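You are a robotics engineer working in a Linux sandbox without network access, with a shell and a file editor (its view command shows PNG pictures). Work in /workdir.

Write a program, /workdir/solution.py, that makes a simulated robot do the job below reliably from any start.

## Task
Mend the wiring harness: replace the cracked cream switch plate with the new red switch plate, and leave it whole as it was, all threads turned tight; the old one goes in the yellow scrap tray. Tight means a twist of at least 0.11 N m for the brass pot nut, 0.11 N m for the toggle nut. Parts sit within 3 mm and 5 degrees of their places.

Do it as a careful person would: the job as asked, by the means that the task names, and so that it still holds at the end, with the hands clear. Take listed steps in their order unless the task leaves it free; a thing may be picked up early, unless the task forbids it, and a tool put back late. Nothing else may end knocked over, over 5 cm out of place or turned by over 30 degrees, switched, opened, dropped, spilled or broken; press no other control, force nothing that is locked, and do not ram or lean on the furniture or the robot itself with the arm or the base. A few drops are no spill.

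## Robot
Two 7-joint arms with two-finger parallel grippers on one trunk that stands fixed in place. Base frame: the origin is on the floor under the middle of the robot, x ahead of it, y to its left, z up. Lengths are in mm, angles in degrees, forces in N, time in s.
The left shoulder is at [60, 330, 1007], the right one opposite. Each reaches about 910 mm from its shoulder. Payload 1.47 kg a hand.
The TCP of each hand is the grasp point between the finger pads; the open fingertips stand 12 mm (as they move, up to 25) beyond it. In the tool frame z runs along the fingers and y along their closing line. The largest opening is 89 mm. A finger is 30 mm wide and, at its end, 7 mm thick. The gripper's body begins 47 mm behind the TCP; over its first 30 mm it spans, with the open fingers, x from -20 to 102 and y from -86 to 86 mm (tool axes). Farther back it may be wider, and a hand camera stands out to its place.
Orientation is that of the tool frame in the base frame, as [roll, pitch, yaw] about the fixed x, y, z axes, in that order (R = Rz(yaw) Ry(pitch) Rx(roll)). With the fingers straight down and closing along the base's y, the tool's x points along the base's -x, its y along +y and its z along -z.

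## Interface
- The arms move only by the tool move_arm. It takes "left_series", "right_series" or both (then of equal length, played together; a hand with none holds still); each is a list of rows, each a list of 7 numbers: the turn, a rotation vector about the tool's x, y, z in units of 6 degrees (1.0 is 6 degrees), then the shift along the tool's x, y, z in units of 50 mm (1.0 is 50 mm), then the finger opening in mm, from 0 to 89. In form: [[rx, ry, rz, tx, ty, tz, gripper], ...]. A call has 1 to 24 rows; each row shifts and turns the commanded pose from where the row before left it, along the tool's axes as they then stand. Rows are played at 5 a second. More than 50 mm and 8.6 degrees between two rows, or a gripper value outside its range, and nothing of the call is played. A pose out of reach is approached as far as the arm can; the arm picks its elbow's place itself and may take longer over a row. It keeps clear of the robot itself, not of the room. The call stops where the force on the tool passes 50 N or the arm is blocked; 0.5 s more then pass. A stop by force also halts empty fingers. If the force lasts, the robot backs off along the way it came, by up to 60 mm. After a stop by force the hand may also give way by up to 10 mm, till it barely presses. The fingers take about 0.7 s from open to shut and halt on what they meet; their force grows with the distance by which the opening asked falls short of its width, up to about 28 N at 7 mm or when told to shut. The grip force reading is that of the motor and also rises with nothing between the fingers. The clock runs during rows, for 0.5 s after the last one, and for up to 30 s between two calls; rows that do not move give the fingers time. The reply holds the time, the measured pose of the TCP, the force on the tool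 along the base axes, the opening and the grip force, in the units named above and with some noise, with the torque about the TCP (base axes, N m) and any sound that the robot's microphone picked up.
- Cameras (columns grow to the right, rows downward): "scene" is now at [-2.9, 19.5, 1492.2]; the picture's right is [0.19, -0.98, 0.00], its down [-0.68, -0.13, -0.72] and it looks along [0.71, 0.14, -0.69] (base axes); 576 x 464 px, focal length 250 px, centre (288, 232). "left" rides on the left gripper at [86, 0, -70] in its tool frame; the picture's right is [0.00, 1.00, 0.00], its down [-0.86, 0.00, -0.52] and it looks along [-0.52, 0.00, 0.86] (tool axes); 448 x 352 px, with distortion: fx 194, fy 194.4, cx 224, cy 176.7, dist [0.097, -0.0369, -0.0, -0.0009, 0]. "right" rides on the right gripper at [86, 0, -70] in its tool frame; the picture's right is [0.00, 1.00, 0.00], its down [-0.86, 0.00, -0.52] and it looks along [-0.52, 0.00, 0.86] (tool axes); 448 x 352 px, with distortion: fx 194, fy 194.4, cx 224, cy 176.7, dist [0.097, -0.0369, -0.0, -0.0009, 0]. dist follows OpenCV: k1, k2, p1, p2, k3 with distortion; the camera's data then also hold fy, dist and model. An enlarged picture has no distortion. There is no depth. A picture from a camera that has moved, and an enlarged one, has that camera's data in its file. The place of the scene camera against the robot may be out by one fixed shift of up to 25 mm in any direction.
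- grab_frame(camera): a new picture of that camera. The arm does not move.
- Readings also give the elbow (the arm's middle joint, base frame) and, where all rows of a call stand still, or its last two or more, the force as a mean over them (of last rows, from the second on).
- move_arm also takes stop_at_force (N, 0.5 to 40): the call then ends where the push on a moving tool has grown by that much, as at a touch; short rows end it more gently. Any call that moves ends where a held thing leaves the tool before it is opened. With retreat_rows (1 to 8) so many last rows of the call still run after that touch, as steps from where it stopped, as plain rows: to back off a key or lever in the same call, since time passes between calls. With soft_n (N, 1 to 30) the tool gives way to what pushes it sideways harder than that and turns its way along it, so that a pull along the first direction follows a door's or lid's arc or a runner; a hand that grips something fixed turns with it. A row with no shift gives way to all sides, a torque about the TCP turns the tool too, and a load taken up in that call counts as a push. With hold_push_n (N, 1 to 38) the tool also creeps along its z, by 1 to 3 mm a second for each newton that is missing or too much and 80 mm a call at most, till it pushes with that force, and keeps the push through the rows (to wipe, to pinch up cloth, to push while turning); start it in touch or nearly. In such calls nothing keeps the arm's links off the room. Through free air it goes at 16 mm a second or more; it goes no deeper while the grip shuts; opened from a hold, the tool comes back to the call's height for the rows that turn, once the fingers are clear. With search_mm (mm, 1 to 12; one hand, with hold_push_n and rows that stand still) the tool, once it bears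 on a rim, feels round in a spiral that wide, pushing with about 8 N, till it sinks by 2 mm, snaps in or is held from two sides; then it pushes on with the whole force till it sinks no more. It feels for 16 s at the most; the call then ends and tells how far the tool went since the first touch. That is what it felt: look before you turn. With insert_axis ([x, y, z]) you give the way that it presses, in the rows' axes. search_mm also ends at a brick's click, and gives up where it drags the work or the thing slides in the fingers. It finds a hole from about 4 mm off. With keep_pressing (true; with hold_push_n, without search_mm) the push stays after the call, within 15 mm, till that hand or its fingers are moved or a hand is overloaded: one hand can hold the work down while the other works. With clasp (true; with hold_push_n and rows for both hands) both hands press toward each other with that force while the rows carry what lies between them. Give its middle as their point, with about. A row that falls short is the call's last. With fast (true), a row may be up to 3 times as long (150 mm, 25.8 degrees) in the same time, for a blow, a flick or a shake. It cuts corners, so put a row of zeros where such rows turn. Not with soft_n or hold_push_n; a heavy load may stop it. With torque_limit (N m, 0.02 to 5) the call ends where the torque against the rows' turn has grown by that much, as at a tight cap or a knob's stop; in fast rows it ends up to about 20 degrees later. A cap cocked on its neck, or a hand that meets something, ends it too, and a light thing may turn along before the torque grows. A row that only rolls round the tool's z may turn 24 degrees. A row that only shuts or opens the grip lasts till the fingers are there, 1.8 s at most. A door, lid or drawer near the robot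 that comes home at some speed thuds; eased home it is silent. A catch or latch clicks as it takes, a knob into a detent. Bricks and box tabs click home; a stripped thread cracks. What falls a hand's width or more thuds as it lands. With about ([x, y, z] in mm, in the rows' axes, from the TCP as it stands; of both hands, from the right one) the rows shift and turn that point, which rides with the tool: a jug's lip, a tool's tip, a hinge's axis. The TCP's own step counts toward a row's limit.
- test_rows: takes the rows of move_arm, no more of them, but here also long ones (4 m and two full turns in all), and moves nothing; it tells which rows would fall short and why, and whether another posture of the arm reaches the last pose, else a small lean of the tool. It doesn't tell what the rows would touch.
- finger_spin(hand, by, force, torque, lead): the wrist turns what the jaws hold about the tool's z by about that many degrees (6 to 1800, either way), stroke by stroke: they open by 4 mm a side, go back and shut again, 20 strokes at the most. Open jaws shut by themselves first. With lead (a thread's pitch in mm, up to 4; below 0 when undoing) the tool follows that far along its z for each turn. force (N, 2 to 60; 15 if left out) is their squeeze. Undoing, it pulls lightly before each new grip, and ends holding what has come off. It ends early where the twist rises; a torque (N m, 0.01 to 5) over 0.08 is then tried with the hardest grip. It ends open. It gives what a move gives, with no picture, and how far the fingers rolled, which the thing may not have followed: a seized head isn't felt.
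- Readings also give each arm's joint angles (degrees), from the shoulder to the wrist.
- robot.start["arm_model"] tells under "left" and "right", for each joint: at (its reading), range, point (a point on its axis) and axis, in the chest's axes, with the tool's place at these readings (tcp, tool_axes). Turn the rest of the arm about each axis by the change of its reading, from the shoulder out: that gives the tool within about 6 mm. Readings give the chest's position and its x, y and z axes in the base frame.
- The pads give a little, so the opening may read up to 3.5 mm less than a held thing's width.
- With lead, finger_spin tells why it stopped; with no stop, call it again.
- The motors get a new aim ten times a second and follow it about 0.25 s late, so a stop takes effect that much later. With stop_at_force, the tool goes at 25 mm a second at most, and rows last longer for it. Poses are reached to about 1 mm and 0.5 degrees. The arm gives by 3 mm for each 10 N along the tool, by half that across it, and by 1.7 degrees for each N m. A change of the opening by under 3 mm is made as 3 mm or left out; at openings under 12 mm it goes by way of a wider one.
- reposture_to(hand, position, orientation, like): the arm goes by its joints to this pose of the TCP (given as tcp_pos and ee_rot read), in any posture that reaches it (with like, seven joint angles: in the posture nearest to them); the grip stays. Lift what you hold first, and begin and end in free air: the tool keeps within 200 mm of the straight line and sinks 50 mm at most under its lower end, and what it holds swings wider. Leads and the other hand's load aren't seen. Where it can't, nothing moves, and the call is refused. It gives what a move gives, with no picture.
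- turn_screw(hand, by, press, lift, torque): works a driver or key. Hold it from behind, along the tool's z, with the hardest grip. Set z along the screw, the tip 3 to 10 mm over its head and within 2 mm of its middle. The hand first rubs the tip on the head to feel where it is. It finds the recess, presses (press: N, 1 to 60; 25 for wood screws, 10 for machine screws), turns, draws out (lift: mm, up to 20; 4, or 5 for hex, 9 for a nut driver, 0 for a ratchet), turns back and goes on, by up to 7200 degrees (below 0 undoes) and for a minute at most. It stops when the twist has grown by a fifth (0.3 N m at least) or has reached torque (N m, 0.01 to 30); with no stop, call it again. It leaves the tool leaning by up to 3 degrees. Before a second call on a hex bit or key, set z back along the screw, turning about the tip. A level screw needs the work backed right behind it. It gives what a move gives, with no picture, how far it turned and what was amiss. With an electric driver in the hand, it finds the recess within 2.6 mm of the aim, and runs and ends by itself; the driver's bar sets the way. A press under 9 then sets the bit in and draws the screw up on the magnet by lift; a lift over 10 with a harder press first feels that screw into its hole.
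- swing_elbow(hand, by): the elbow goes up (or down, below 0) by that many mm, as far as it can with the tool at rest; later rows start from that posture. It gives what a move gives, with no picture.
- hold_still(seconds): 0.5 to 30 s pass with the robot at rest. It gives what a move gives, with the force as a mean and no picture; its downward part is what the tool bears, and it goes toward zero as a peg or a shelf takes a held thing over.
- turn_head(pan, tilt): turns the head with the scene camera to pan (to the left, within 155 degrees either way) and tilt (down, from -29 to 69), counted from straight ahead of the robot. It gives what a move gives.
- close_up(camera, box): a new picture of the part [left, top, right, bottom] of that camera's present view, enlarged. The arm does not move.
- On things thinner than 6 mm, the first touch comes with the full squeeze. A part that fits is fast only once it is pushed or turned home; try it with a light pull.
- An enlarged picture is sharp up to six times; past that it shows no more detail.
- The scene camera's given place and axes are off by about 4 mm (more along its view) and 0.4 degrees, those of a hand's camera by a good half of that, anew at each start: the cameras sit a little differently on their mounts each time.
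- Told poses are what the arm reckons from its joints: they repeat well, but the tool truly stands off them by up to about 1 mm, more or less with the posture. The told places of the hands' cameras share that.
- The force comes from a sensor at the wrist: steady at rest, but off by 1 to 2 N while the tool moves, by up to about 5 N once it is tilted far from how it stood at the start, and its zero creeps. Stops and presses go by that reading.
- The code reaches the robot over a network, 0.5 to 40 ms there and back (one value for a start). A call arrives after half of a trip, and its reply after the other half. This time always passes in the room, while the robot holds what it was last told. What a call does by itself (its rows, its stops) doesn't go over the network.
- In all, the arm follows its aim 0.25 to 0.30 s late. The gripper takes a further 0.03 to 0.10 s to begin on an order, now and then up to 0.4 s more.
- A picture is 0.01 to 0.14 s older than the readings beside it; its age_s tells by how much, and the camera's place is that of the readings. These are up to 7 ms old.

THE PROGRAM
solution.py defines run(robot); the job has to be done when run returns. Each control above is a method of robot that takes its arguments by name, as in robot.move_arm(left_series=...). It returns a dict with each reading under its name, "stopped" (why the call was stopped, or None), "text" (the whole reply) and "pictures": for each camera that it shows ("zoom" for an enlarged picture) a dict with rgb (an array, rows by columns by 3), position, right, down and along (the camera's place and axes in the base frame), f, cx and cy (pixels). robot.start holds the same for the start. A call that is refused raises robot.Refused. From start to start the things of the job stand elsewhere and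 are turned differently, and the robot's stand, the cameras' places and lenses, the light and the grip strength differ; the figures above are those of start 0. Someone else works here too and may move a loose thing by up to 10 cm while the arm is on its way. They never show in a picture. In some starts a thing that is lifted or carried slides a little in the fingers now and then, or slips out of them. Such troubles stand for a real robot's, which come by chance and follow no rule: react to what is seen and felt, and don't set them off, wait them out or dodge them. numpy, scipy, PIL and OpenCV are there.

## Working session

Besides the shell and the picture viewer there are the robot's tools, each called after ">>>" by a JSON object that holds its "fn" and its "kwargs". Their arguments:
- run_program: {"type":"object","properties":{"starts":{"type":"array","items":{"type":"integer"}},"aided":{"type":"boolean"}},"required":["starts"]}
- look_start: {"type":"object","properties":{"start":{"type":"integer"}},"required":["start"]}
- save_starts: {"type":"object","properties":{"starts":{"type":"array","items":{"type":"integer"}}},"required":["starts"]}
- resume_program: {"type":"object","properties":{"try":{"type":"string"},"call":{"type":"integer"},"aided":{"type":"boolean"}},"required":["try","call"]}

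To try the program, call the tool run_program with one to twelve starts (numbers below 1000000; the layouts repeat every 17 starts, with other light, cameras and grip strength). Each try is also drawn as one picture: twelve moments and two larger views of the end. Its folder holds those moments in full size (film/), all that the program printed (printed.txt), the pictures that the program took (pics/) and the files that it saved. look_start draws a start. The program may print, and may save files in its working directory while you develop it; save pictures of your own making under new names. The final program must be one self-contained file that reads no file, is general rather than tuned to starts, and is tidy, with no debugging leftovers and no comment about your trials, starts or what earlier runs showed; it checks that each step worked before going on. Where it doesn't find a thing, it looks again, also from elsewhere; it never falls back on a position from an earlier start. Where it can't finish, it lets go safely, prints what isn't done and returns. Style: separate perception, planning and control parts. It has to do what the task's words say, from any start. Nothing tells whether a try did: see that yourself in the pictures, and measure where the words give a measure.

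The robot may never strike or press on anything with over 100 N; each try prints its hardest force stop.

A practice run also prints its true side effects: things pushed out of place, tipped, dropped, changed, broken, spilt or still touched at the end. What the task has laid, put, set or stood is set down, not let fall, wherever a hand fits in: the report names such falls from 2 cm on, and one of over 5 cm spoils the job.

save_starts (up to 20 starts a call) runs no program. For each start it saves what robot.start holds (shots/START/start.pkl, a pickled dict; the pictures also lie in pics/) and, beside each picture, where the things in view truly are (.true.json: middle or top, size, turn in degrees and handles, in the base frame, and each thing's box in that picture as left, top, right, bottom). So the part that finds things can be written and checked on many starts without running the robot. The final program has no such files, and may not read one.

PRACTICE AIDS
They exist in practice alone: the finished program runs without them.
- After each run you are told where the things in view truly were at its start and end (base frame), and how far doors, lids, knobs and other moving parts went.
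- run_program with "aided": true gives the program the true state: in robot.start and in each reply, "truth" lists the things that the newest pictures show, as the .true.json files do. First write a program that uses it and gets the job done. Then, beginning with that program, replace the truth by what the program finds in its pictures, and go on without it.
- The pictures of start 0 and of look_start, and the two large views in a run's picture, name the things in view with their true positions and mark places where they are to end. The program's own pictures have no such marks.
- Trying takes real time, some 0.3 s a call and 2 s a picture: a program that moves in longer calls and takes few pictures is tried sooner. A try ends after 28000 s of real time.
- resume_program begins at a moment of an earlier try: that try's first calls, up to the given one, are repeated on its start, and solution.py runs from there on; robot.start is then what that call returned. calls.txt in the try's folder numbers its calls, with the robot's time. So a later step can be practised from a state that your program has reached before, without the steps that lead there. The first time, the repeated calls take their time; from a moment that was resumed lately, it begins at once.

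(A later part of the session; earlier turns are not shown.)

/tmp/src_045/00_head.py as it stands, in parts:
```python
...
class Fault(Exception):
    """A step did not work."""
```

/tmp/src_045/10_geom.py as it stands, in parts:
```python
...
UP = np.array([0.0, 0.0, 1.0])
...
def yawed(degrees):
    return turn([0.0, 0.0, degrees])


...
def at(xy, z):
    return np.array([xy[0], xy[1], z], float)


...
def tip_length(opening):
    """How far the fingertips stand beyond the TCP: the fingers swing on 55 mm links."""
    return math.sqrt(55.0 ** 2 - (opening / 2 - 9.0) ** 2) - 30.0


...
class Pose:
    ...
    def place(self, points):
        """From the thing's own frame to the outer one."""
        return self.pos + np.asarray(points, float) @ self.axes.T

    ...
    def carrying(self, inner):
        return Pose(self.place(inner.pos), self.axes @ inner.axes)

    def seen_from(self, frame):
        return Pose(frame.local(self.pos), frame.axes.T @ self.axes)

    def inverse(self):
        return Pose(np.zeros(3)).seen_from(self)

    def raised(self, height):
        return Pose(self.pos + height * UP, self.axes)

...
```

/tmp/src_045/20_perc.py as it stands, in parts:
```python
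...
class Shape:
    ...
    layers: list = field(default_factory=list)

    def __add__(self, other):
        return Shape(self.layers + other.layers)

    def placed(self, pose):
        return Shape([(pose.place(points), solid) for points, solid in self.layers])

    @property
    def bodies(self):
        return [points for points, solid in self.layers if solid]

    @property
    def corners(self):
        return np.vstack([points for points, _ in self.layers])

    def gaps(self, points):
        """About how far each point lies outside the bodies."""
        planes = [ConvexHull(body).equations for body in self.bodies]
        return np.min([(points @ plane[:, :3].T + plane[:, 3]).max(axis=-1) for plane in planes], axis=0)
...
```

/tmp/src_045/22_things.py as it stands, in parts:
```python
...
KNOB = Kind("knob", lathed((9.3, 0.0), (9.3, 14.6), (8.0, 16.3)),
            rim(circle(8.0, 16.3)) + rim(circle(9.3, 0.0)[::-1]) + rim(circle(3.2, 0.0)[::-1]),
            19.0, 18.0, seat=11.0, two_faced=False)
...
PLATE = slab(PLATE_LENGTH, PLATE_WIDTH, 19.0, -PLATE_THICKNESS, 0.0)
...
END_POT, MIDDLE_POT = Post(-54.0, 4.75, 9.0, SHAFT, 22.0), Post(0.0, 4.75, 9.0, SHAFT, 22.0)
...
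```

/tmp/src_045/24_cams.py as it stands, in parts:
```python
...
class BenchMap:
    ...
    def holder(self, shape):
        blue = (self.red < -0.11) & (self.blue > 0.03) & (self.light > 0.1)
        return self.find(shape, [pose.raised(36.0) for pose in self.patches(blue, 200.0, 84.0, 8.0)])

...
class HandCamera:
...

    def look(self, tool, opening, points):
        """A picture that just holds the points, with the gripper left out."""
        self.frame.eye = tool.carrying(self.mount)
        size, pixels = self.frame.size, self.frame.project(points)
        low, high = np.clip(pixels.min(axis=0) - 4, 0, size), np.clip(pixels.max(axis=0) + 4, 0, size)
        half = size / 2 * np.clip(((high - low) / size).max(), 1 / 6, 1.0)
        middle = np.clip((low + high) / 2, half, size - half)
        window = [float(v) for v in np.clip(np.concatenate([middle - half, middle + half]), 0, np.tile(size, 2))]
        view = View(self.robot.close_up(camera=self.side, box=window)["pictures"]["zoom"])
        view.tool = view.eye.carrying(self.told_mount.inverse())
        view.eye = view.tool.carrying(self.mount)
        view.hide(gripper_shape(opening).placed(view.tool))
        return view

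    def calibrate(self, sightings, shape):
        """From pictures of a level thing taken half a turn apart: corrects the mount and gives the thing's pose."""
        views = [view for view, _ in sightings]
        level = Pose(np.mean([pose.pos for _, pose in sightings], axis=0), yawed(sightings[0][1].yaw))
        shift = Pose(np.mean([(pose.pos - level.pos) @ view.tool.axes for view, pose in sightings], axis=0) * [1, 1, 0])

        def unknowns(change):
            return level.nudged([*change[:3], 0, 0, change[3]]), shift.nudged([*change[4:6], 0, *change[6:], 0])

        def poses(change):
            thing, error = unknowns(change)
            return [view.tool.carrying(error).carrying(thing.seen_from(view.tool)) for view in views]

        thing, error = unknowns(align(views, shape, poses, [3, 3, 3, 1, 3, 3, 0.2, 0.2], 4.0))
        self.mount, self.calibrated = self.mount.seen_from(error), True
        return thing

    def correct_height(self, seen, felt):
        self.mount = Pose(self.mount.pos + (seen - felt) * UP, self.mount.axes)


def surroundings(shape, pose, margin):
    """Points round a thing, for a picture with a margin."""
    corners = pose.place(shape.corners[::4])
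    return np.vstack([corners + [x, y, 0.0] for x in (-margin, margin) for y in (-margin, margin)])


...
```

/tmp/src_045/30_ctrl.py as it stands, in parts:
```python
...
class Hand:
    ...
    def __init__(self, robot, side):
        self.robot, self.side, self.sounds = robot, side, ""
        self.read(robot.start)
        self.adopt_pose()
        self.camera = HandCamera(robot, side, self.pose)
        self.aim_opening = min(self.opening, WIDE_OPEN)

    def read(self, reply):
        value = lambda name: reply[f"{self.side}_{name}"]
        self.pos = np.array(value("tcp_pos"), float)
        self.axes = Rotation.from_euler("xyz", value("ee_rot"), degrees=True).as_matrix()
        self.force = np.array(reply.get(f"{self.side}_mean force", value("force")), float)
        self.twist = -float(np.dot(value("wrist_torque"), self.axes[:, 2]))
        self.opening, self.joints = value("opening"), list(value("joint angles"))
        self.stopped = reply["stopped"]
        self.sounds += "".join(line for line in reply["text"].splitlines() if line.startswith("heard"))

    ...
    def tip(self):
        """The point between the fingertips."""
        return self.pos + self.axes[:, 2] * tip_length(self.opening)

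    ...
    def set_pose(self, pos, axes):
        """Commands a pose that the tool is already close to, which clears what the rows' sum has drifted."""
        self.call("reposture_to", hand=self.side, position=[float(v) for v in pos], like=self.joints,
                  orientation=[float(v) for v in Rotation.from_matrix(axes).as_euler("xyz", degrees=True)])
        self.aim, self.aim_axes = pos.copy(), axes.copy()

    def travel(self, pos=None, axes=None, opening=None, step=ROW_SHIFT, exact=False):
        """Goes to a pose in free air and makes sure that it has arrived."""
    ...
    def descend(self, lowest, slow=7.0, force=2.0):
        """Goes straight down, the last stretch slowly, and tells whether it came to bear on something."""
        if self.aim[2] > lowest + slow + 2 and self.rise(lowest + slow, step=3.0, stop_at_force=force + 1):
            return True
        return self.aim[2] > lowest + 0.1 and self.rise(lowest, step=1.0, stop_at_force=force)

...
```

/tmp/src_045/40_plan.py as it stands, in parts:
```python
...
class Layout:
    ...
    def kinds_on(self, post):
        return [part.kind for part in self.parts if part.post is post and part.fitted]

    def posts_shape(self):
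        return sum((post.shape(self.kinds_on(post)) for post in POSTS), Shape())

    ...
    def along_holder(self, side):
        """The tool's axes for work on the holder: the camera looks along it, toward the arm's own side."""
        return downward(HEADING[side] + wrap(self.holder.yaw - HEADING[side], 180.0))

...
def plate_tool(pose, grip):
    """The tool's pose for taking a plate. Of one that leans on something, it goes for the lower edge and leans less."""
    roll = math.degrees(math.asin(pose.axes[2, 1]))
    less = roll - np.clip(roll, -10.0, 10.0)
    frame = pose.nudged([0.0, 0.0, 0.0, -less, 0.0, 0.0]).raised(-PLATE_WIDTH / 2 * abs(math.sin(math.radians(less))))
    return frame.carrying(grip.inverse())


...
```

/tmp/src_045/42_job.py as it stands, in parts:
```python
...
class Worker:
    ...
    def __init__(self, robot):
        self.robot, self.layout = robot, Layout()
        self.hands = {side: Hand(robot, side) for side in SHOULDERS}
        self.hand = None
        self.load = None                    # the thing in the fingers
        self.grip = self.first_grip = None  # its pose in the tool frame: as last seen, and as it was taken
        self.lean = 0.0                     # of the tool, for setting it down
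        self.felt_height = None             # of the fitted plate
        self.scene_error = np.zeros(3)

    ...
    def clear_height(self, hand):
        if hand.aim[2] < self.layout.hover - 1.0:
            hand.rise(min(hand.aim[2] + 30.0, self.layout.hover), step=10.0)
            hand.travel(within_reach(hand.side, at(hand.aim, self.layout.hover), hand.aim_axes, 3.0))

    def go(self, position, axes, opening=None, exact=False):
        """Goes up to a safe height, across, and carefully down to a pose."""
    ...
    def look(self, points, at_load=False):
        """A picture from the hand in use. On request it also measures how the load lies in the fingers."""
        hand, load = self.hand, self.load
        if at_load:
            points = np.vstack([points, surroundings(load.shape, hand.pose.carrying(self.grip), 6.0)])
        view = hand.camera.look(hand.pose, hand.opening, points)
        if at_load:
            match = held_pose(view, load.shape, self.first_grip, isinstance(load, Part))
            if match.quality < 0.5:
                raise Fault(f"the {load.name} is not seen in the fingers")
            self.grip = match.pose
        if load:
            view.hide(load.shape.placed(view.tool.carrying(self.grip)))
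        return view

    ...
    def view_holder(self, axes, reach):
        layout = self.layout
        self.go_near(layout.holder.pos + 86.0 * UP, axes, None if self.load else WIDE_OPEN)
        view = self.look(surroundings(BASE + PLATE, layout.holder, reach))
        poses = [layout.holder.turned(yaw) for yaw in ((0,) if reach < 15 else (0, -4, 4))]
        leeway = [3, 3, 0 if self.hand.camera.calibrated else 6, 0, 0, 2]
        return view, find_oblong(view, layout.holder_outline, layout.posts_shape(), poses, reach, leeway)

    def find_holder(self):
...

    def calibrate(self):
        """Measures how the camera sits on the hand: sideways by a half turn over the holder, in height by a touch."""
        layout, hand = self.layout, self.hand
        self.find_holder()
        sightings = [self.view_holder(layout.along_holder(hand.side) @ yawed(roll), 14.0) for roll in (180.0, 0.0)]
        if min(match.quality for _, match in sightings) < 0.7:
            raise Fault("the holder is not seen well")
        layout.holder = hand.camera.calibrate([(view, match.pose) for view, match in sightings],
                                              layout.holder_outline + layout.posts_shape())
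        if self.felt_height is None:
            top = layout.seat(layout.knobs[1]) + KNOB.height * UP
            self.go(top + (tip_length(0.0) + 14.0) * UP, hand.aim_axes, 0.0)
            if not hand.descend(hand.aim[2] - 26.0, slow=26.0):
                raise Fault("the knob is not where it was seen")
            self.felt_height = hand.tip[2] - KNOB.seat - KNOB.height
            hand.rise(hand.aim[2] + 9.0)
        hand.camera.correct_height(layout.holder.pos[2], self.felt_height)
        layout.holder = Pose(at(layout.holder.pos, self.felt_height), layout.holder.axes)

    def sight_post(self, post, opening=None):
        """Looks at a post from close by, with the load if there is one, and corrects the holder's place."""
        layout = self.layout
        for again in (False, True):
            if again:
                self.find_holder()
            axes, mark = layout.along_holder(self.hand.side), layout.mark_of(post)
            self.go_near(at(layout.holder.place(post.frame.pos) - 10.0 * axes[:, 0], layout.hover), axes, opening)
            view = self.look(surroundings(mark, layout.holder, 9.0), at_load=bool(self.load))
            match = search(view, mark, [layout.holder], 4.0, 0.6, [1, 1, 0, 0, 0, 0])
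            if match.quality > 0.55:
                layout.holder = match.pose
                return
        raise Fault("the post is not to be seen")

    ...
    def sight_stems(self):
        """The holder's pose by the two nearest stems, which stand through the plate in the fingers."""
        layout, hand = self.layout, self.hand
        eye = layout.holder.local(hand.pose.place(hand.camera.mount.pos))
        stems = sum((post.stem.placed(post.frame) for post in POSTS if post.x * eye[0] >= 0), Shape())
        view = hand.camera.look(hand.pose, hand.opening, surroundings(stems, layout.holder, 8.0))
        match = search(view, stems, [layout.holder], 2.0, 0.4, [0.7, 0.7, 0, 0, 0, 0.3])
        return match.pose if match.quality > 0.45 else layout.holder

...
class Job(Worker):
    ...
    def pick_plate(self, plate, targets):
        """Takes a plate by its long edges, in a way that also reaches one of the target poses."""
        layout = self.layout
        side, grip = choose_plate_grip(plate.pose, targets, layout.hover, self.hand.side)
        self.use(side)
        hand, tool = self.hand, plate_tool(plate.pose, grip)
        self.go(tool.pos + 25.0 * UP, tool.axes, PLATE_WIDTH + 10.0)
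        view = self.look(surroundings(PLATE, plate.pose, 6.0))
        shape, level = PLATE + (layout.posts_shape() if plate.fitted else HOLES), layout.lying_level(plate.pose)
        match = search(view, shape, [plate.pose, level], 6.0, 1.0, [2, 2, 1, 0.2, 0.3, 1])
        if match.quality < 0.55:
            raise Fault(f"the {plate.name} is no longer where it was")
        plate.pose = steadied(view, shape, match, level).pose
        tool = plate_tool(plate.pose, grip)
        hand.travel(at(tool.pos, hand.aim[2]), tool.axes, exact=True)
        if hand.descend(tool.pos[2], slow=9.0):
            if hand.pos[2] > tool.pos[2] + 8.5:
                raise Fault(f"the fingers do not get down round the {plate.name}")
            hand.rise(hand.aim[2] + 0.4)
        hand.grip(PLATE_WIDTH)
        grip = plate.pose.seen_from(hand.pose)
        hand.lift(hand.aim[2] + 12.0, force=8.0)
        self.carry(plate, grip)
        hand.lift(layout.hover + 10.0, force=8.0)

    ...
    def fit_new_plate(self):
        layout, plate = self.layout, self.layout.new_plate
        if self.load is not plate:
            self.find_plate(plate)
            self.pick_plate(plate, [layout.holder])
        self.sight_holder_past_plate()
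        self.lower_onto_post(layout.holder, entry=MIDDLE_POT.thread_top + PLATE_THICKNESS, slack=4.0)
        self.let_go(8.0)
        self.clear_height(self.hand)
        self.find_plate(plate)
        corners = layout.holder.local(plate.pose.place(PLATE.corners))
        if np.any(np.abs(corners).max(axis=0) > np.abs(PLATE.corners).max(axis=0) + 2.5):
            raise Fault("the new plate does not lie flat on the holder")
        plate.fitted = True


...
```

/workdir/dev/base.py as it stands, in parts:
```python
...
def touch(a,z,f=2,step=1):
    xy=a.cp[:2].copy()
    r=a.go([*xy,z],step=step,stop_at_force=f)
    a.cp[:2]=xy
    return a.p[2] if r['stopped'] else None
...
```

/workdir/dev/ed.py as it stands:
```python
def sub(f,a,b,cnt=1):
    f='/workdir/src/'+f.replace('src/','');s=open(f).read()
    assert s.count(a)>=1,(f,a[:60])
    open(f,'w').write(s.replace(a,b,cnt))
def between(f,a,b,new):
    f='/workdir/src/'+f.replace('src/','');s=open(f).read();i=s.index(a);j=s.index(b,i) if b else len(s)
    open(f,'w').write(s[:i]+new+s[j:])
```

```bash
cd /workdir; cat > /tmp/e.py <<'EOF'
exec(open('/workdir/dev/ed.py').read())
sub('30_ctrl.py','''        self.robot, self.side, self.sounds = robot, side, ""
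        self.read(robot.start)
''','''        self.robot, self.side, self.sounds = robot, side, ""
        self.offset = np.zeros(3)       # of the tool from its told place
        self.read(robot.start)
''')
sub('30_ctrl.py','''        self.pos = np.array(value("tcp_pos"), float)
''','''        self.pos = value("tcp_pos") + self.offset
''')
sub('30_ctrl.py','''    @property
    def pose(self):
        return Pose(self.pos, self.axes)
''','''    def correct_height(self, by):
        """From now on counts the tool's place that much higher."""
        self.offset, self.pos, self.aim = (place + by * UP for place in (self.offset, self.pos, self.aim))

    def look(self, points):
        return self.camera.look(self.pose, self.offset, self.opening, points)

    @property
    def pose(self):
        return Pose(self.pos, self.axes)
''')
sub('30_ctrl.py','''position=[float(v) for v in pos], like''','''position=[float(v) for v in pos - self.offset], like''')
sub('24_cams.py','''    def look(self, tool, opening, points):
        """A picture that just holds the points, with the gripper left out."""''','''    def look(self, tool, offset, opening, points):
        """A picture that just holds the points, with the gripper left out. The tool is offset from its told place."""''')
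sub('24_cams.py','''        view.tool = view.eye.carrying(self.told_mount.inverse())
''','''        view.tool = Pose(offset).carrying(view.eye).carrying(self.told_mount.inverse())
''')
sub('24_cams.py','''        self.mount, self.calibrated = self.mount.seen_from(error), True
''','''        self.mount = self.mount.seen_from(error)
''')
sub('24_cams.py','''        self.mount = Pose(self.mount.pos + (seen - felt) * UP, self.mount.axes)
''','''        """Ends the calibration with the heights at which a thing was seen and felt."""
        self.mount, self.calibrated = Pose(self.mount.pos + (seen - felt) * UP, self.mount.axes), True
''')
sub('42_job.py','view = hand.camera.look(hand.pose, hand.opening, points)','view = hand.look(points)')
sub('42_job.py','view = hand.camera.look(hand.pose, hand.opening, surroundings(stems, layout.holder, 8.0))','view = hand.look(surroundings(stems, layout.holder, 8.0))')
between('42_job.py','''    def calibrate(self):''','''    def sight_post(self''','''    def feel_height(self):
        """The height of the fitted plate, from a light touch of one fingertip on the middle post or its knob."""
        layout, hand = self.layout, self.hand
        top = KNOB.seat + KNOB.height if KNOB in layout.kinds_on(MIDDLE_POT) else MIDDLE_POT.top
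        above = layout.holder.pos + (top + tip_length(0.0) + 14.0) * UP
        self.go(above + 4.0 * hand.aim_axes[:, 1], hand.aim_axes, 0.0)
        if not hand.descend(above[2] - 26.0, slow=26.0):
            raise Fault("the middle post is not where it was seen")
        height = hand.tip[2] - top
        self.clear_height(hand)
        return height

    def calibrate(self):
        """Measures how the camera sits on the hand: sideways by a half turn over the holder, in height by a touch.

        The arms tell heights a little differently, so the second one to be used takes over those of the first.
        """
        layout, hand = self.layout, self.hand
        self.find_holder()
        sightings = [self.view_holder(layout.along_holder(hand.side) @ yawed(roll), 14.0) for roll in (180.0, 0.0)]
        if min(match.quality for _, match in sightings) < 0.7:
            raise Fault("the holder is not seen well")
        layout.holder = hand.camera.calibrate([(view, match.pose) for view, match in sightings],
                                              layout.holder_outline + layout.posts_shape())
        felt = self.feel_height()
        self.felt_height = self.felt_height or felt
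        felt = np.clip(felt, self.felt_height - 4.0, self.felt_height + 4.0)
        hand.camera.correct_height(layout.holder.pos[2], felt)
        hand.correct_height(self.felt_height - felt)
        layout.holder = Pose(at(layout.holder.pos, self.felt_height), layout.holder.axes)

''')
sub('42_job.py','''        self.felt_height = None             # of the fitted plate
''','''        self.felt_height = None             # of the fitted plate, by the first hand that was used
''')
sub('42_job.py','''np.abs(PLATE.corners).max(axis=0) + 2.5):''','''np.abs(PLATE.corners).max(axis=0) + [8.0, 8.0, 2.5]):''')
sub('42_job.py','''        tool = plate_tool(plate.pose, grip)
        hand.travel(at(tool.pos, hand.aim[2]), tool.axes, exact=True)
        if hand.descend(tool.pos[2], slow=9.0):''','''        tool = plate_tool(plate.pose, grip).raised(1.5 * (len(plate.blocked) % 3))
        plate.blocked.append(tool)
        hand.travel(at(tool.pos, hand.aim[2]), tool.axes, exact=True)
        if hand.descend(tool.pos[2], slow=9.0):''')
sub('42_job.py','''        """Takes a plate by its long edges, in a way that also reaches one of the target poses."""''','''        """Takes a plate by its long edges, in a way that also reaches one of the target poses.

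        After a failure it tries another depth, since the fingertips may have met something under the plate.
        """''')
EOF
python3 /tmp/e.py; grep -n "camera.look\|calibrated" src/*.py dev/hook*.py; dev/build.sh final; python3 dev/lint.py | head -30; dev/build.sh; sed -n 1,291p src/20_perc.py
```

```text
src/10_geom.py:52:    """Tool axes with the fingers down and the camera looking along a heading, leant about the closing line."""
src/24_cams.py:85:        self.calibrated = False
src/24_cams.py:120:        self.mount, self.calibrated = Pose(self.mount.pos + (seen - felt) * UP, self.mount.axes), True
src/30_ctrl.py:47:        return self.camera.look(self.pose, self.offset, self.opening, points)
src/40_plan.py:134:        """The tool's axes for work on the holder: the camera looks along it, toward the arm's own side."""
src/42_job.py:36:        if not self.hand.camera.calibrated:
src/42_job.py:145:        leeway = [3, 3, 0 if self.hand.camera.calibrated else 6, 0, 0, 2]
unused []
move 854 undefined ['ROW_SHIFT', 'ROW_TURN'] unused []
travel 876 undefined ['ROW_SHIFT'] unused []
rise 900 undefined ['ROW_SHIFT'] unused []
roll_by 943 undefined ['ROW_ROLL'] unused []
unknowns 672 undefined ['level', 'shift'] unused []
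poses 675 undefined ['views', 'unknowns'] unused []


# ======================================================================================================
# Perception: matching shapes to the edges in a picture
# ======================================================================================================

FAINT = 6.0         # grey levels: weaker edges are more likely grain or shadows


def circle(radius, z, x=0.0, corners=48):
    angle = np.linspace(0.0, 2 * math.pi, corners, endpoint=False)
    return np.stack([x + radius * np.cos(angle), radius * np.sin(angle), np.full(corners, float(z))], axis=1)


def rounded_rectangle(length, width, radius, z):
    points = circle(radius, z) @ yawed(3.75).T
    points[:, :2] += np.sign(points[:, :2]) * [length / 2 - radius, width / 2 - radius]
    return points


def spaced(loop, spacing):
    """Evenly spaced points along a closed line, and its directions there."""
    sides = np.roll(loop, -1, axis=0) - loop
    ends = np.cumsum(np.linalg.norm(sides, axis=1))
    marks = np.linspace(0.0, ends[-1], max(16, int(ends[-1] / spacing)), endpoint=False)
    side = np.searchsorted(ends, marks, side="right")
    return loop[side] + sides[side] - unit(sides[side]) * (ends[side] - marks)[:, None], unit(sides[side])


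@dataclass
class Shape:
    """Convex bodies and sharp rims, as (points, is a body).

    A body hides what is listed before it. A rim shows from the side on which it runs anticlockwise.
    """
    layers: list = field(default_factory=list)

    def __add__(self, other):
        return Shape(self.layers + other.layers)

    def placed(self, pose):
        return Shape([(pose.place(points), solid) for points, solid in self.layers])

    @property
    def bodies(self):
        return [points for points, solid in self.layers if solid]

    @property
    def corners(self):
        return np.vstack([points for points, _ in self.layers])

    def gaps(self, points):
        """About how far each point lies outside the bodies."""
        planes = [ConvexHull(body).equations for body in self.bodies]
        return np.min([(points @ plane[:, :3].T + plane[:, 3]).max(axis=-1) for plane in planes], axis=0)

    def roofs(self):
        """Points round and over each body, at the height of its top."""
        points = []
        for body in self.bodies:
            hull = ConvexHull(body[:, :2])
            grid = box(*(np.arange(low, high, 5.0) for low, high in zip(hull.min_bound, hull.max_bound)), (1.0,))
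            inside = grid[(grid @ hull.equations.T).max(axis=1) < 0]
            points.append(np.vstack([spaced(body[hull.vertices], 3.0)[0], inside]) * [1, 1, 0] + body[:, 2].max() * UP)
        return np.vstack(points)

    def contour(self, eye, spacing):
        """Points along the edges that are seen from the eye, with their directions."""
        along = unit(self.corners.mean(axis=0) - eye)
        across = np.linalg.svd(along[None])[2][1:]
        flatten = lambda points: 1000 * (points - eye) @ across.T / ((points - eye) @ along)[:, None]
        points, directions = np.zeros((0, 3)), np.zeros((0, 3))
        for loop, solid in self.layers:
            if solid:
                loop = loop[cv2.convexHull(flatten(loop).astype(np.float32), returnPoints=False)[:, 0]]
                planes = ConvexHull(flatten(loop)).equations
                seen = (flatten(points) @ planes[:, :2].T + planes[:, 2]).max(axis=1) > 2.0
                points, directions = points[seen], directions[seen]
            elif unit(np.cross(loop[1] - loop[0], loop[2] - loop[1])) @ unit(eye - loop[0]) < 0.12:
                continue
            points, directions = map(np.vstack, zip((points, directions), spaced(loop, spacing)))
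        return points, directions


def slab(length, width, radius, bottom, top):
    return Shape([(np.vstack([rounded_rectangle(length, width, radius, z) for z in (bottom, top)]), True)])


def lathed(*profile):
    """A round body, from the (radius, height) corners of its profile."""
    return Shape([(np.vstack([circle(radius, z) for radius, z in profile]), True)])


def rim(points):
    return Shape([(points, False)])


class View:
    """A picture with the place of its camera."""

    def __init__(self, picture):
        self.rgb = np.asarray(picture["rgb"], np.float32)
        self.eye = Pose(np.array(picture["position"], float),
                        np.array([picture[name] for name in ("right", "down", "along")], float).T)
        self.focal, self.centre = picture["f"], np.array([picture["cx"], picture["cy"]], float) - 0.5
        self.size = np.array(self.rgb.shape[1::-1])
        self.free = np.pad(np.ones(self.size[::-1] - 4, np.uint8), 2)
        self.fields = {}

    def project(self, points):
        local = self.eye.local(points)
        return self.centre + self.focal * local[..., :2] / np.maximum(local[..., 2:], 1.0)

    def at_height(self, points, z):
        """Where things that show at these points stand if their height is known."""
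        rays = points - self.eye.pos
        return self.eye.pos + rays * (z - self.eye.pos[2]) / rays[..., 2:]

    def pixel_size(self, point):
        return max(self.eye.local(point)[2], 20.0) / self.focal

    def hide(self, shape, margin=0.0):
        """Leaves out of all matching what lies behind a shape."""
        for body in shape.bodies:
            body = body + margin * unit(body - body.mean(axis=0))
            cv2.fillConvexPoly(self.free, cv2.convexHull(self.project(body).round().astype(np.int32)), 0)

    def shows(self, pixels):
        index = np.clip(np.round(pixels), 0, self.size - 1).astype(int)
        return self.free[index[..., 1], index[..., 0]] > 0

    @staticmethod
    def sample(image, pixels):
        pixels = pixels.astype(np.float32)
        return cv2.remap(image, pixels[..., 0], pixels[..., 1], cv2.INTER_LINEAR)

    def tint(self, points):
        """How much redder and bluer than green the picture is at most of these points."""
        red, green, blue = np.log(self.sample(self.rgb, self.project(points)[None])[0] + 4).T
        return np.median(red - green), np.median(blue - green)

    def edge_lines(self, shape, pose, spacing):
        """The shape's contour points in its own frame, their pixels and the normals there."""
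        points, directions = shape.contour(pose.local(self.eye.pos), spacing * self.pixel_size(pose.pos))
        pixels = self.project(pose.place(points))
        along = unit(self.project(pose.place(points + 0.1 * directions)) - pixels + 1e-9)
        return points, pixels, along[:, ::-1] * [1.0, -1.0]

    def edge_field(self, blur, faint):
        """The direction of the edges as a doubled angle, of length near one on any clear edge.

        Edges with less contrast than the grain, or than faint grey levels, count for little.
        """
        if (blur, faint) not in self.fields:
            smooth = cv2.GaussianBlur(self.rgb, None, blur)
            dx, dy = cv2.Sobel(smooth, -1, 1, 0), cv2.Sobel(smooth, -1, 0, 1)
            xx, yy, xy = (dx * dx).sum(axis=2), (dy * dy).sum(axis=2), (dx * dy).sum(axis=2)
            texture = 6.0 * np.percentile(xx + yy, 35) + 30.0 * (1.0 + faint ** 2 / (blur ** 2 + 1.0))
            self.fields[blur, faint] = np.dstack([xx - yy, 2 * xy]) * (self.free / (xx + yy + texture))[..., None]
        return self.fields[blur, faint]

    def agreement(self, shape, pose, shifts, step=0.0, wary=False):
        """How well the edges run along a shape's contours, up to one, at each of some shifts that lie a step apart.

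        A wary match, for a thing that may lie anywhere and anyhow, gives little for faint or straight edges.
        """
        step /= self.pixel_size(pose.pos)
        points, _, normals = self.edge_lines(shape, pose, max(4.0, 1.2 * step) if step else 3.0)
        pixels = self.project(pose.place(points) + shifts[:, None])
        doubled = np.stack([normals[:, 0] ** 2 - normals[:, 1] ** 2, 2 * normals[:, 0] * normals[:, 1]], axis=-1)
        straight = wary * doubled.mean(axis=0)
        weights = 1.0 - doubled @ straight
        edges = self.edge_field(round(max(1.0, 0.4 * step) * 2) / 2, wary * FAINT)
        along = (self.sample(edges, pixels) * doubled).sum(axis=2) @ weights
        return along / np.maximum(self.shows(pixels) @ weights, 0.4 * weights.sum()) - 0.15 * straight @ straight

    def nearest_edges(self, pixels, normals, reach):
        """How far along each normal the nearest clear edge lies; NaN where there is none."""
        steps = np.arange(-reach - 1.0, reach + 1.01, 0.5)
        lines = pixels[:, None] + steps[:, None] * normals[:, None]
        aside = normals[:, None, ::-1] * [1.0, -1.0]
        smooth = cv2.GaussianBlur(self.rgb, None, 0.7)
        colours = sum(self.sample(smooth, lines + k * aside) for k in (-1.5, 0.0, 1.5)) / 3
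        slope = np.linalg.norm(colours[:, 2:] - colours[:, :-2], axis=2)
        before, here, after = slope[:, :-2], slope[:, 1:-1], slope[:, 2:]
        peaks = (here >= before) & (here > after) & (here > 1.5 + 0.02 * colours.mean(axis=(1, 2))[:, None])
        offsets = steps[2:-2] + 0.25 * (before - after) / np.minimum(before - 2 * here + after, -1e-6)
        merit = np.where(peaks, np.sqrt(here) * np.exp(-(steps[2:-2] / reach) ** 2), 0.0)
        best = merit.argmax(axis=1)
        return np.where(peaks.any(axis=1) & self.shows(pixels), offsets[np.arange(len(best)), best], np.nan)


@dataclass
class Match:
    pose: Pose
    quality: float


def rate(view, shape, pose, wary=False):
    return Match(pose, float(view.agreement(shape, pose, np.zeros((1, 3)), wary=wary)[0]))


def ranked(matches):
    return sorted(matches, key=lambda match: -match.quality)


def scan(view, shape, poses, reach, step, wary=False):
    """Slides a shape sideways round each of the poses, and returns the places where it matches well."""
    tiles = math.ceil(reach / (12 * step))
    middles = (2 * np.arange(tiles) + 1 - tiles) * reach / tiles
    ticks = step * np.arange(-round(reach / tiles / step), round(reach / tiles / step) + 1)
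    shifts, matches = box(ticks, ticks, (0.0,)), []
    for pose in (Pose(pose.pos + [x, y, 0.0], pose.axes) for pose in poses for x in middles for y in middles):
        agreement = view.agreement(shape, pose, shifts, step, wary)
        peaks = np.flatnonzero(agreement == ndimage.maximum_filter(agreement.reshape(len(ticks), -1), 5).ravel())
        matches += [Match(Pose(pose.pos + shifts[k], pose.axes), float(agreement[k]))
                    for k in peaks[np.argsort(-agreement[peaks])[:3]]]
    return ranked(matches)


def align(views, shape, poses, leeway, reach=5.0):
    """Finds the change that lays a shape's contours on the edges in several pictures.

    poses(change) gives the shape's pose for each view; leeway tells how large each part of the change may be.
    """
    leeway = np.asarray(leeway, float)
    change, ones = np.zeros(len(leeway)), np.eye(len(leeway))
    for width in (reach, reach, 0.6 * reach + 0.8, 2.5, 2.0, 2.0):
        varied = [poses((change + 0.01 * one) * leeway) for one in ones]
        offsets, slopes = [], []
        for k, (view, pose) in enumerate(zip(views, poses(change * leeway))):
            points, pixels, normals = view.edge_lines(shape, pose, 3.0)
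            offsets.append(view.nearest_edges(pixels, normals, width))
            slopes.append(np.stack([((view.project(other[k].place(points)) - pixels) * normals).sum(axis=1) / 0.01
                                    for other in varied], axis=1))
        found = np.isfinite(np.concatenate(offsets))
        offsets, slopes = np.concatenate(offsets)[found], np.vstack(slopes)[found]
        step = np.zeros(len(leeway))
        for scale in np.geomspace(0.6 * width, 0.25 * width, 5):
            weights = 0.5 / (1 + ((offsets - slopes @ step) / scale) ** 2) ** 2
            weighted = slopes.T * weights
            step = np.linalg.solve(weighted @ slopes + ones, weighted @ offsets - change)
        change += step
    return change * leeway


def fit(view, shape, pose, leeway, reach=5.0):
    """Corrects a pose that may be off by the leeway along and about its own axes."""
    return rate(view, shape, pose.nudged(align([view], shape, lambda change: [pose.nudged(change)], leeway, reach)))


def candidates(view, shape, poses, reach, step, leeway):
    """The best few matches within reach of any of the poses."""
    rough = scan(view, shape, poses, reach, step)[:6]
    pixels = float(np.clip(1.5 * step / view.pixel_size(poses[0].pos), 4.0, 10.0))
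    return ranked(fit(view, shape, match.pose, leeway, pixels) for match in rough
                  if match.quality >= rough[0].quality - 0.25)


def look_alikes(view, shape, poses, reach, step, most=8):
    """The best rough match at each of the places where something like the shape stands out."""
    places, found = [], []
    for match in scan(view, shape, poses, reach, step, wary=True):
        pixels = view.project(match.pose.place(shape.corners))
        middle, size = pixels.mean(axis=0), np.ptp(pixels, axis=0).max()
        if view.shows(pixels).mean() > 0.7 and all(np.linalg.norm(middle - place) > 0.7 * size for place in places):
            places.append(middle)
            found.append(match)
            if len(found) == most:
                break
    return found


def search(view, shape, poses, reach, step, leeway):
    return candidates(view, shape, poses, reach, step, leeway)[0]


def fit_to_all(views, shape, pose, leeway):
    pose = pose.nudged(align(views, shape, lambda change: [pose.nudged(change)] * len(views), leeway, 6.0))
    return Match(pose, float(np.mean([rate(view, shape, pose, wary=True).quality for view in views])))


def locate(views, shape, poses, line, leeway):
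    """Finds a thing near a line of shifts in pictures from several sides, which together tell its height and tilt."""
    ticks = np.arange(-3.0, 4.0)
    shifts = np.vstack([1.7 * box(ticks, ticks, (0.0,)) + shift for shift in line])
    for step in (1.7, 0.8):
        scores = np.array([sum(view.agreement(shape, pose, shifts, step, True) for view in views) for pose in poses])
        best = [Pose(poses[k].pos + shifts[scores[k].argmax()], poses[k].axes) for k in np.argsort(-scores.max(axis=1))]
        shifts = shifts[scores.max(axis=0).argmax()] + box(0.8 * ticks, 0.8 * ticks, 1.3 * ticks)
    return ranked(fit_to_all(views, shape, pose, leeway) for pose in best[:8])[0]
```

>>> {"fn": "run_program", "kwargs": {"starts": [71,60,105,111]}}

```text
start 71: the program ran to its end; ended at 1183 s after 764 calls; force stops 0; side effects: none; picture: runs/046_start71/film.png
truly, at the start (base frame, mm): new red switch plate middle [708.0, 18.0, 916.0], turned -94.0 degrees; black dress washer middle [590.0, -10.0, 946.0], turned -90.0 degrees; black dress washer middle [590.0, -64.0, 946.0], turned -90.0 degrees; dome knob middle [590.0, -10.0, 964.0], turned -90.0 degrees; dome knob middle [590.0, -64.0, 964.0], turned -90.0 degrees; toggle nut middle [590.0, 46.0, 947.0], turned -90.0 degrees; cracked cream switch plate middle [590.0, -10.0, 943.0], turned -90.0 degrees; scrap top [664.0, 187.0, 904.0], turned -84.0 degrees; harness holder middle [590.0, -10.0, 935.0], turned -90.0 degrees; peg board middle [652.0, -188.0, 910.0], turned -90.0 degrees; yellow scrap tray middle [664.0, 187.0, 912.0], turned -84.0 degrees
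truly, at the end (base frame, mm): new red switch plate middle [589.0, -12.0, 943.0], turned -90.0 degrees; black dress washer middle [589.0, -12.0, 946.0], turned -91.0 degrees; brass pot nut middle [589.0, -12.0, 951.0], turned -89.0 degrees; dome knob middle [589.0, -12.0, 964.0], turned -90.0 degrees; dome knob middle [589.0, -66.0, 964.0], turned -90.0 degrees; toggle nut middle [589.0, 44.0, 947.0], turned -86.0 degrees; cracked cream switch plate middle [663.0, 190.0, 905.0], turned 6.0 degrees; scrap top [664.0, 188.0, 904.0], turned -84.0 degrees
truly, parts that move: buffing wheel turns from 0 (shut) to 360 (open) degrees: 0 at the start, 0 to 0 on the way, 0 at the end; cleaner lid turns from 0 (shut) to 105 (open) degrees: -0 at the start, -0 to -0 on the way, -0 at the end
513 brass pot nut: tight with 0.21 N m
612 brass pot nut: tight with 0.18 N m
693 toggle nut: tight with 0.20 N m
764 Done.
clock 1183.3

start 60: the program ran to its end; ended at 1240 s after 802 calls; force stops 0; side effects: none; picture: runs/046_start60/film.png
truly, at the start (base frame, mm): new red switch plate middle [726.0, -8.0, 916.0], turned -94.0 degrees; black dress washer middle [640.0, -10.0, 946.0], turned -90.0 degrees; black dress washer middle [640.0, -64.0, 946.0], turned -90.0 degrees; dome knob middle [640.0, -10.0, 964.0], turned -90.0 degrees; dome knob middle [640.0, -64.0, 964.0], turned -90.0 degrees; toggle nut middle [640.0, 46.0, 947.0], turned -90.0 degrees; cracked cream switch plate middle [640.0, -10.0, 943.0], turned -90.0 degrees; scrap top [683.0, 174.0, 904.0], turned -84.0 degrees; harness holder middle [640.0, -10.0, 935.0], turned -90.0 degrees; yellow scrap tray middle [683.0, 174.0, 912.0], turned -84.0 degrees; peg board middle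 [702.0, -188.0, 910.0], turned -90.0 degrees
truly, at the end (base frame, mm): new red switch plate middle [640.0, -9.0, 943.0], turned -91.0 degrees; black dress washer middle [639.0, -9.0, 946.0], turned -88.0 degrees; brass pot nut middle [640.0, -9.0, 951.0], turned -85.0 degrees; dome knob middle [640.0, -9.0, 964.0], turned -90.0 degrees; dome knob middle [639.0, -63.0, 964.0], turned -90.0 degrees; toggle nut middle [640.0, 47.0, 947.0], turned 5.0 degrees; cracked cream switch plate middle [683.0, 173.0, 905.0], turned 7.0 degrees; scrap top [683.0, 174.0, 904.0], turned -84.0 degrees
truly, parts that move: buffing wheel turns from 0 (shut) to 360 (open) degrees: 0 at the start, 0 to 0 on the way, 0 at the end; cleaner lid turns from 0 (shut) to 105 (open) degrees: -0 at the start, -0 to -0 on the way, -0 at the end
538 brass pot nut: tight with 0.17 N m
643 brass pot nut: tight with 0.15 N m
728 toggle nut: tight with 0.20 N m
802 Done.
clock 1239.8

start 105: the program ran to its end; ended at 1159 s after 743 calls; force stops 0; side effects: none; picture: runs/046_start105/film.png
truly, at the start (base frame, mm): new red switch plate middle [708.0, 18.0, 916.0], turned -94.0 degrees; black dress washer middle [590.0, -10.0, 946.0], turned -90.0 degrees; black dress washer middle [590.0, -64.0, 946.0], turned -90.0 degrees; dome knob middle [590.0, -10.0, 964.0], turned -90.0 degrees; dome knob middle [590.0, -64.0, 964.0], turned -90.0 degrees; toggle nut middle [590.0, 46.0, 947.0], turned -90.0 degrees; cracked cream switch plate middle [590.0, -10.0, 943.0], turned -90.0 degrees; scrap top [664.0, 187.0, 904.0], turned -84.0 degrees; harness holder middle [590.0, -10.0, 935.0], turned -90.0 degrees; yellow scrap tray middle [664.0, 187.0, 912.0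], turned -84.0 degrees; peg board middle [652.0, -188.0, 910.0], turned -90.0 degrees
truly, at the end (base frame, mm): new red switch plate middle [588.0, -13.0, 943.0], turned -90.0 degrees; black dress washer middle [587.0, -13.0, 946.0], turned -91.0 degrees; brass pot nut middle [587.0, -13.0, 951.0], turned -88.0 degrees; dome knob middle [587.0, -13.0, 964.0], turned -90.0 degrees; dome knob middle [587.0, -67.0, 964.0], turned -90.0 degrees; toggle nut middle [588.0, 43.0, 947.0], turned -86.0 degrees; cracked cream switch plate middle [665.0, 188.0, 905.0], turned 6.0 degrees; scrap top [664.0, 187.0, 904.0], turned -84.0 degrees
truly, parts that move: buffing wheel turns from 0 (shut) to 360 (open) degrees: 0 at the start, 0 to 0 on the way, 0 at the end; cleaner lid turns from 0 (shut) to 105 (open) degrees: -0 at the start, -0 to -0 on the way, -0 at the end
501 brass pot nut: tight with 0.19 N m
586 brass pot nut: tight with 0.22 N m
670 toggle nut: tight with 0.21 N m
743 Done.
clock 1158.8

start 111: the program ran to its end; ended at 1255 s after 788 calls; force stops 0; side effects: none; picture: runs/046_start111/film.png
truly, at the start (base frame, mm): new red switch plate middle [726.0, -8.0, 916.0], turned -94.0 degrees; black dress washer middle [640.0, -10.0, 946.0], turned -90.0 degrees; black dress washer middle [640.0, -64.0, 946.0], turned -90.0 degrees; dome knob middle [640.0, -10.0, 964.0], turned -90.0 degrees; dome knob middle [640.0, -64.0, 964.0], turned -90.0 degrees; toggle nut middle [640.0, 46.0, 947.0], turned -90.0 degrees; cracked cream switch plate middle [640.0, -10.0, 943.0], turned -90.0 degrees; scrap top [683.0, 175.0, 904.0], turned -84.0 degrees; harness holder middle [640.0, -10.0, 935.0], turned -90.0 degrees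; yellow scrap tray middle [683.0, 175.0, 912.0], turned -84.0 degrees
truly, at the end (base frame, mm): new red switch plate middle [640.0, -11.0, 943.0], turned -90.0 degrees; black dress washer middle [639.0, -10.0, 946.0], turned -113.0 degrees; brass pot nut middle [639.0, -10.0, 951.0], turned -86.0 degrees; dome knob middle [639.0, -10.0, 964.0], turned -106.0 degrees; dome knob middle [640.0, -64.0, 964.0], turned -91.0 degrees; toggle nut middle [639.0, 46.0, 947.0], turned -178.0 degrees; cracked cream switch plate middle [682.0, 172.0, 905.0], turned 6.0 degrees; scrap top [683.0, 174.0, 904.0], turned -84.0 degrees
truly, parts that move: buffing wheel turns from 0 (shut) to 360 (open) degrees: 0 at the start, 0 to 0 on the way, 0 at the end
517 brass pot nut: tight with 0.20 N m
606 brass pot nut: tight with 0.20 N m
695 toggle nut: tight with 0.23 N m
788 Done.
clock 1255.1
```

```bash
cd /workdir; for s in 71 60 105 111; do echo == $s; awk '/op 0.0/ && /stop_at_force/ && !d[$2~/^l/]++ {print}' runs/046_start$s/log.txt | cut -c1-150; grep -n "sight_plate\|view_holder" runs/046_start$s/log.txt | cut -c1-120; grep -c "search_mm" runs/046_start$s/log.txt; done; grep -n "STEP" runs/046_start111/log.txt
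```

```text
== 71
14 r24 {'stop_at_force': 2.0} t31 [594.1, -11.5, 995.1] [179.9, 0.0, 89.8] j7 -61.3 F [-0.1, -0.3, 0.7] Tz 0.01 op 0.0 20.8
310 l24 {'stop_at_force': 2.0} t506 [584.6, -8.9, 990.4] [-179.9, 0.1, -90.2] j7 -55.1 F [-0.3, -0.1, 0.6] Tz 0.0 op 0.0 20.8
13:  SEE view_holder find_oblong [591.75 -10.82 942.56] yaw 89.7 [0. 0. 0.] q0.94
16:  SEE view_holder find_oblong [588.43 -11.71 942.56] yaw 89.8 [ 0.  0. -0.] q0.96
19:  SEE view_holder find_oblong [591.66 -11.24 942.28] yaw 89.7 [ 0.  0. -0.] q0.94
346:  SEE view_holder find_oblong [589.88 -11.99 941.84] yaw 89.4 [0. 0. 0.] q0.97
352:  SEE view_holder find_oblong [585.98  -9.21 944.01] yaw 89.9 [0. 0. 0.] q0.97
355:  SEE view_holder find_oblong [592.26  -8.44 944.06] yaw 89.9 [ 0.  0. -0.] q0.98
358:  SEE view_holder find_oblong [586.37  -9.21 944.05] yaw 89.9 [ 0.  0. -0.] q0.97
392:  SEE sight_plate find_oblong [663.28 190.84 901.51] yaw -174.4 [ 0.09 -1.18 -0.  ] q0.96
397:  SEE sight_plate find_oblong [708.18  19.   914.  ] yaw 86.5 [0.38 0.03 0.  ] q0.95
434:  SEE sight_plate find_oblong [588.79  -8.69 941.77] yaw 90.0 [-0.13 -0.01  0.  ] q0.93
5
== 60
14 r24 {'stop_at_force': 2.0} t30 [645.4, -9.6, 998.8] [179.9, -0.1, 90.3] j7 -64.6 F [-0.3, -0.1, 0.7] Tz 0.01 op 0.0 17.7
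201 l24 {'stop_at_force': 2.0} t329 [636.2, -9.7, 990.7] [-179.8, 0.2, -89.9] j7 -59.3 F [0.1, 0.2, 0.4] Tz 0.0 op 0.0 16.6
13:  SEE view_holder find_oblong [640.22 -11.26 943.28] yaw 90.2 [0. 0. 0.] q0.96
16:  SEE view_holder find_oblong [640.3   -8.04 943.67] yaw 90.2 [0. 0. 0.] q0.97
19:  SEE view_holder find_oblong [640.36 -11.33 943.45] yaw 90.2 [ 0.  0. -0.] q0.95
227:  SEE view_holder find_oblong [638.48 -15.12 949.38] yaw 90.1 [0. 0. 0.] q0.97
230:  SEE view_holder find_oblong [641.51  -4.21 949.24] yaw 90.2 [ 0.  0. -0.] q0.98
233:  SEE view_holder find_oblong [638.35 -15.3  949.38] yaw 90.1 [ 0.  0. -0.] q0.97
370:  SEE view_holder find_oblong [640.21  -9.04 945.54] yaw 90.1 [ 0.  0. -0.] q0.98
402:  SEE sight_plate find_oblong [683.06 172.74 905.54] yaw -173.0 [ 0.15 -0.95  0.  ] q0.96
406:  SEE sight_plate find_oblong [729.16  -6.11 914.57] yaw 87.2 [0.83 0.43 0.  ] q0.95
448:  SEE sight_plate find_oblong [639.83  -9.28 945.14] yaw 90.0 [ 0.29 -0.04 -0.  ] q0.95
5
== 105
14 r24 {'stop_at_force': 2.0} t30 [592.7, -10.4, 996.7] [-179.9, 0.0, 90.4] j7 -63.2 F [-0.1, 0.1, 0.5] Tz 0.0 op 0.0 22.5
308 l24 {'stop_at_force': 2.0} t505 [585.8, -9.9, 990.3] [179.9, 0.1, -89.5] j7 -55.5 F [-0.3, 0.2, 0.2] Tz -0.02 op 0.0 23.1
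13:  SEE view_holder find_oblong [589.92 -13.58 942.53] yaw 90.5 [ 0.  0. -0.] q0.96
16:  SEE view_holder find_oblong [587.95  -6.33 943.07] yaw 90.5 [ 0.  0. -0.] q0.97
19:  SEE view_holder find_oblong [589.75 -13.36 942.28] yaw 90.5 [ 0.  0. -0.] q0.96
344:  SEE view_holder find_oblong [587.86 -10.51 943.44] yaw 90.5 [ 0.  0. -0.] q0.98
350:  SEE view_holder find_oblong [590.59 -11.09 947.22] yaw 90.4 [0. 0. 0.] q0.97
353:  SEE view_holder find_oblong [588.48  -8.66 946.75] yaw 90.3 [ 0.  0. -0.] q0.98
356:  SEE view_holder find_oblong [591.17 -10.91 947.19] yaw 90.5 [0. 0. 0.] q0.97
390:  SEE sight_plate find_oblong [666.32 188.56 903.66] yaw -173.6 [ 0.18 -1.37  0.  ] q0.96
394:  SEE sight_plate find_oblong [709.19  19.02 915.38] yaw 86.8 [0.42 0.14 0.  ] q0.94
425:  SEE sight_plate find_oblong [589.32  -9.14 943.39] yaw 90.4 [-0.06 -0.03  0.  ] q0.93
4
== 111
16 l24 {'stop_at_force': 2.0} t32 [635.3, -11.2, 997.2] [179.9, 0.0, -89.9] j7 -62.2 F [-0.7, 0.4, 0.7] Tz 0.0 op 0.0 23.1
31 r24 {'stop_at_force': 2.0} t62 [644.0, -9.2, 997.2] [-179.8, 0.0, 90.4] j7 -65.3 F [0.0, 0.2, 0.2] Tz 0.0 op 0.0 22.6
13:  SEE view_holder find_oblong [664.98   4.47 947.19] yaw 93.9 [ 0.  0. -0.] q0.16
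15:  SEE view_holder find_oblong [637.59  -7.42 945.  ] yaw 90.1 [0. 0. 0.] q0.97
19:  SEE view_holder find_oblong [640.6  -15.71 944.47] yaw 90.1 [ 0.  0. -0.] q0.94
22:  SEE view_holder find_oblong [637.76  -7.48 944.86] yaw 90.1 [ 0.  0. -0.] q0.96
38:  SEE view_holder find_oblong [641.38 -11.06 940.47] yaw 90.2 [ 0.  0. -0.] q0.95
41:  SEE view_holder find_oblong [638.64  -7.42 940.35] yaw 90.1 [0. 0. 0.] q0.97
44:  SEE view_holder find_oblong [641.49 -10.6  940.59] yaw 90.2 [0. 0. 0.] q0.95
372:  SEE view_holder find_oblong [639.94  -9.68 943.94] yaw 90.2 [0. 0. 0.] q0.98
406:  SEE sight_plate find_oblong [681.48 171.04 903.56] yaw -173.5 [ 0.14 -1.08  0.  ] q0.95
410:  SEE sight_plate find_oblong [726.98  -8.79 914.22] yaw 87.2 [1.4  0.89 0.01] q0.94
446:  SEE sight_plate find_oblong [640.38  -9.91 943.59] yaw 90.1 [-0.17 -0.02  0.  ] q0.96
2
3:STEP 2 find the things
32:STEP 20 take off a knob
74:STEP 53 take off a knob
99:STEP 73 take off a brass pot nut
167:STEP 136 take off a brass pot nut
237:STEP 201 take off a toggle nut
310:STEP 269 take off a washer
339:STEP 293 take off a washer
367:STEP 316 lay the old plate in the tray
407:STEP 349 fit the new plate
447:STEP 381 put back a washer
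480:STEP 406 put back a washer
510:STEP 430 put back a brass pot nut
609:STEP 519 put back a brass pot nut
708:STEP 608 put back a toggle nut
807:STEP 697 put back a knob
857:STEP 738 put back a knob
917:STEP 785 withdraw
```

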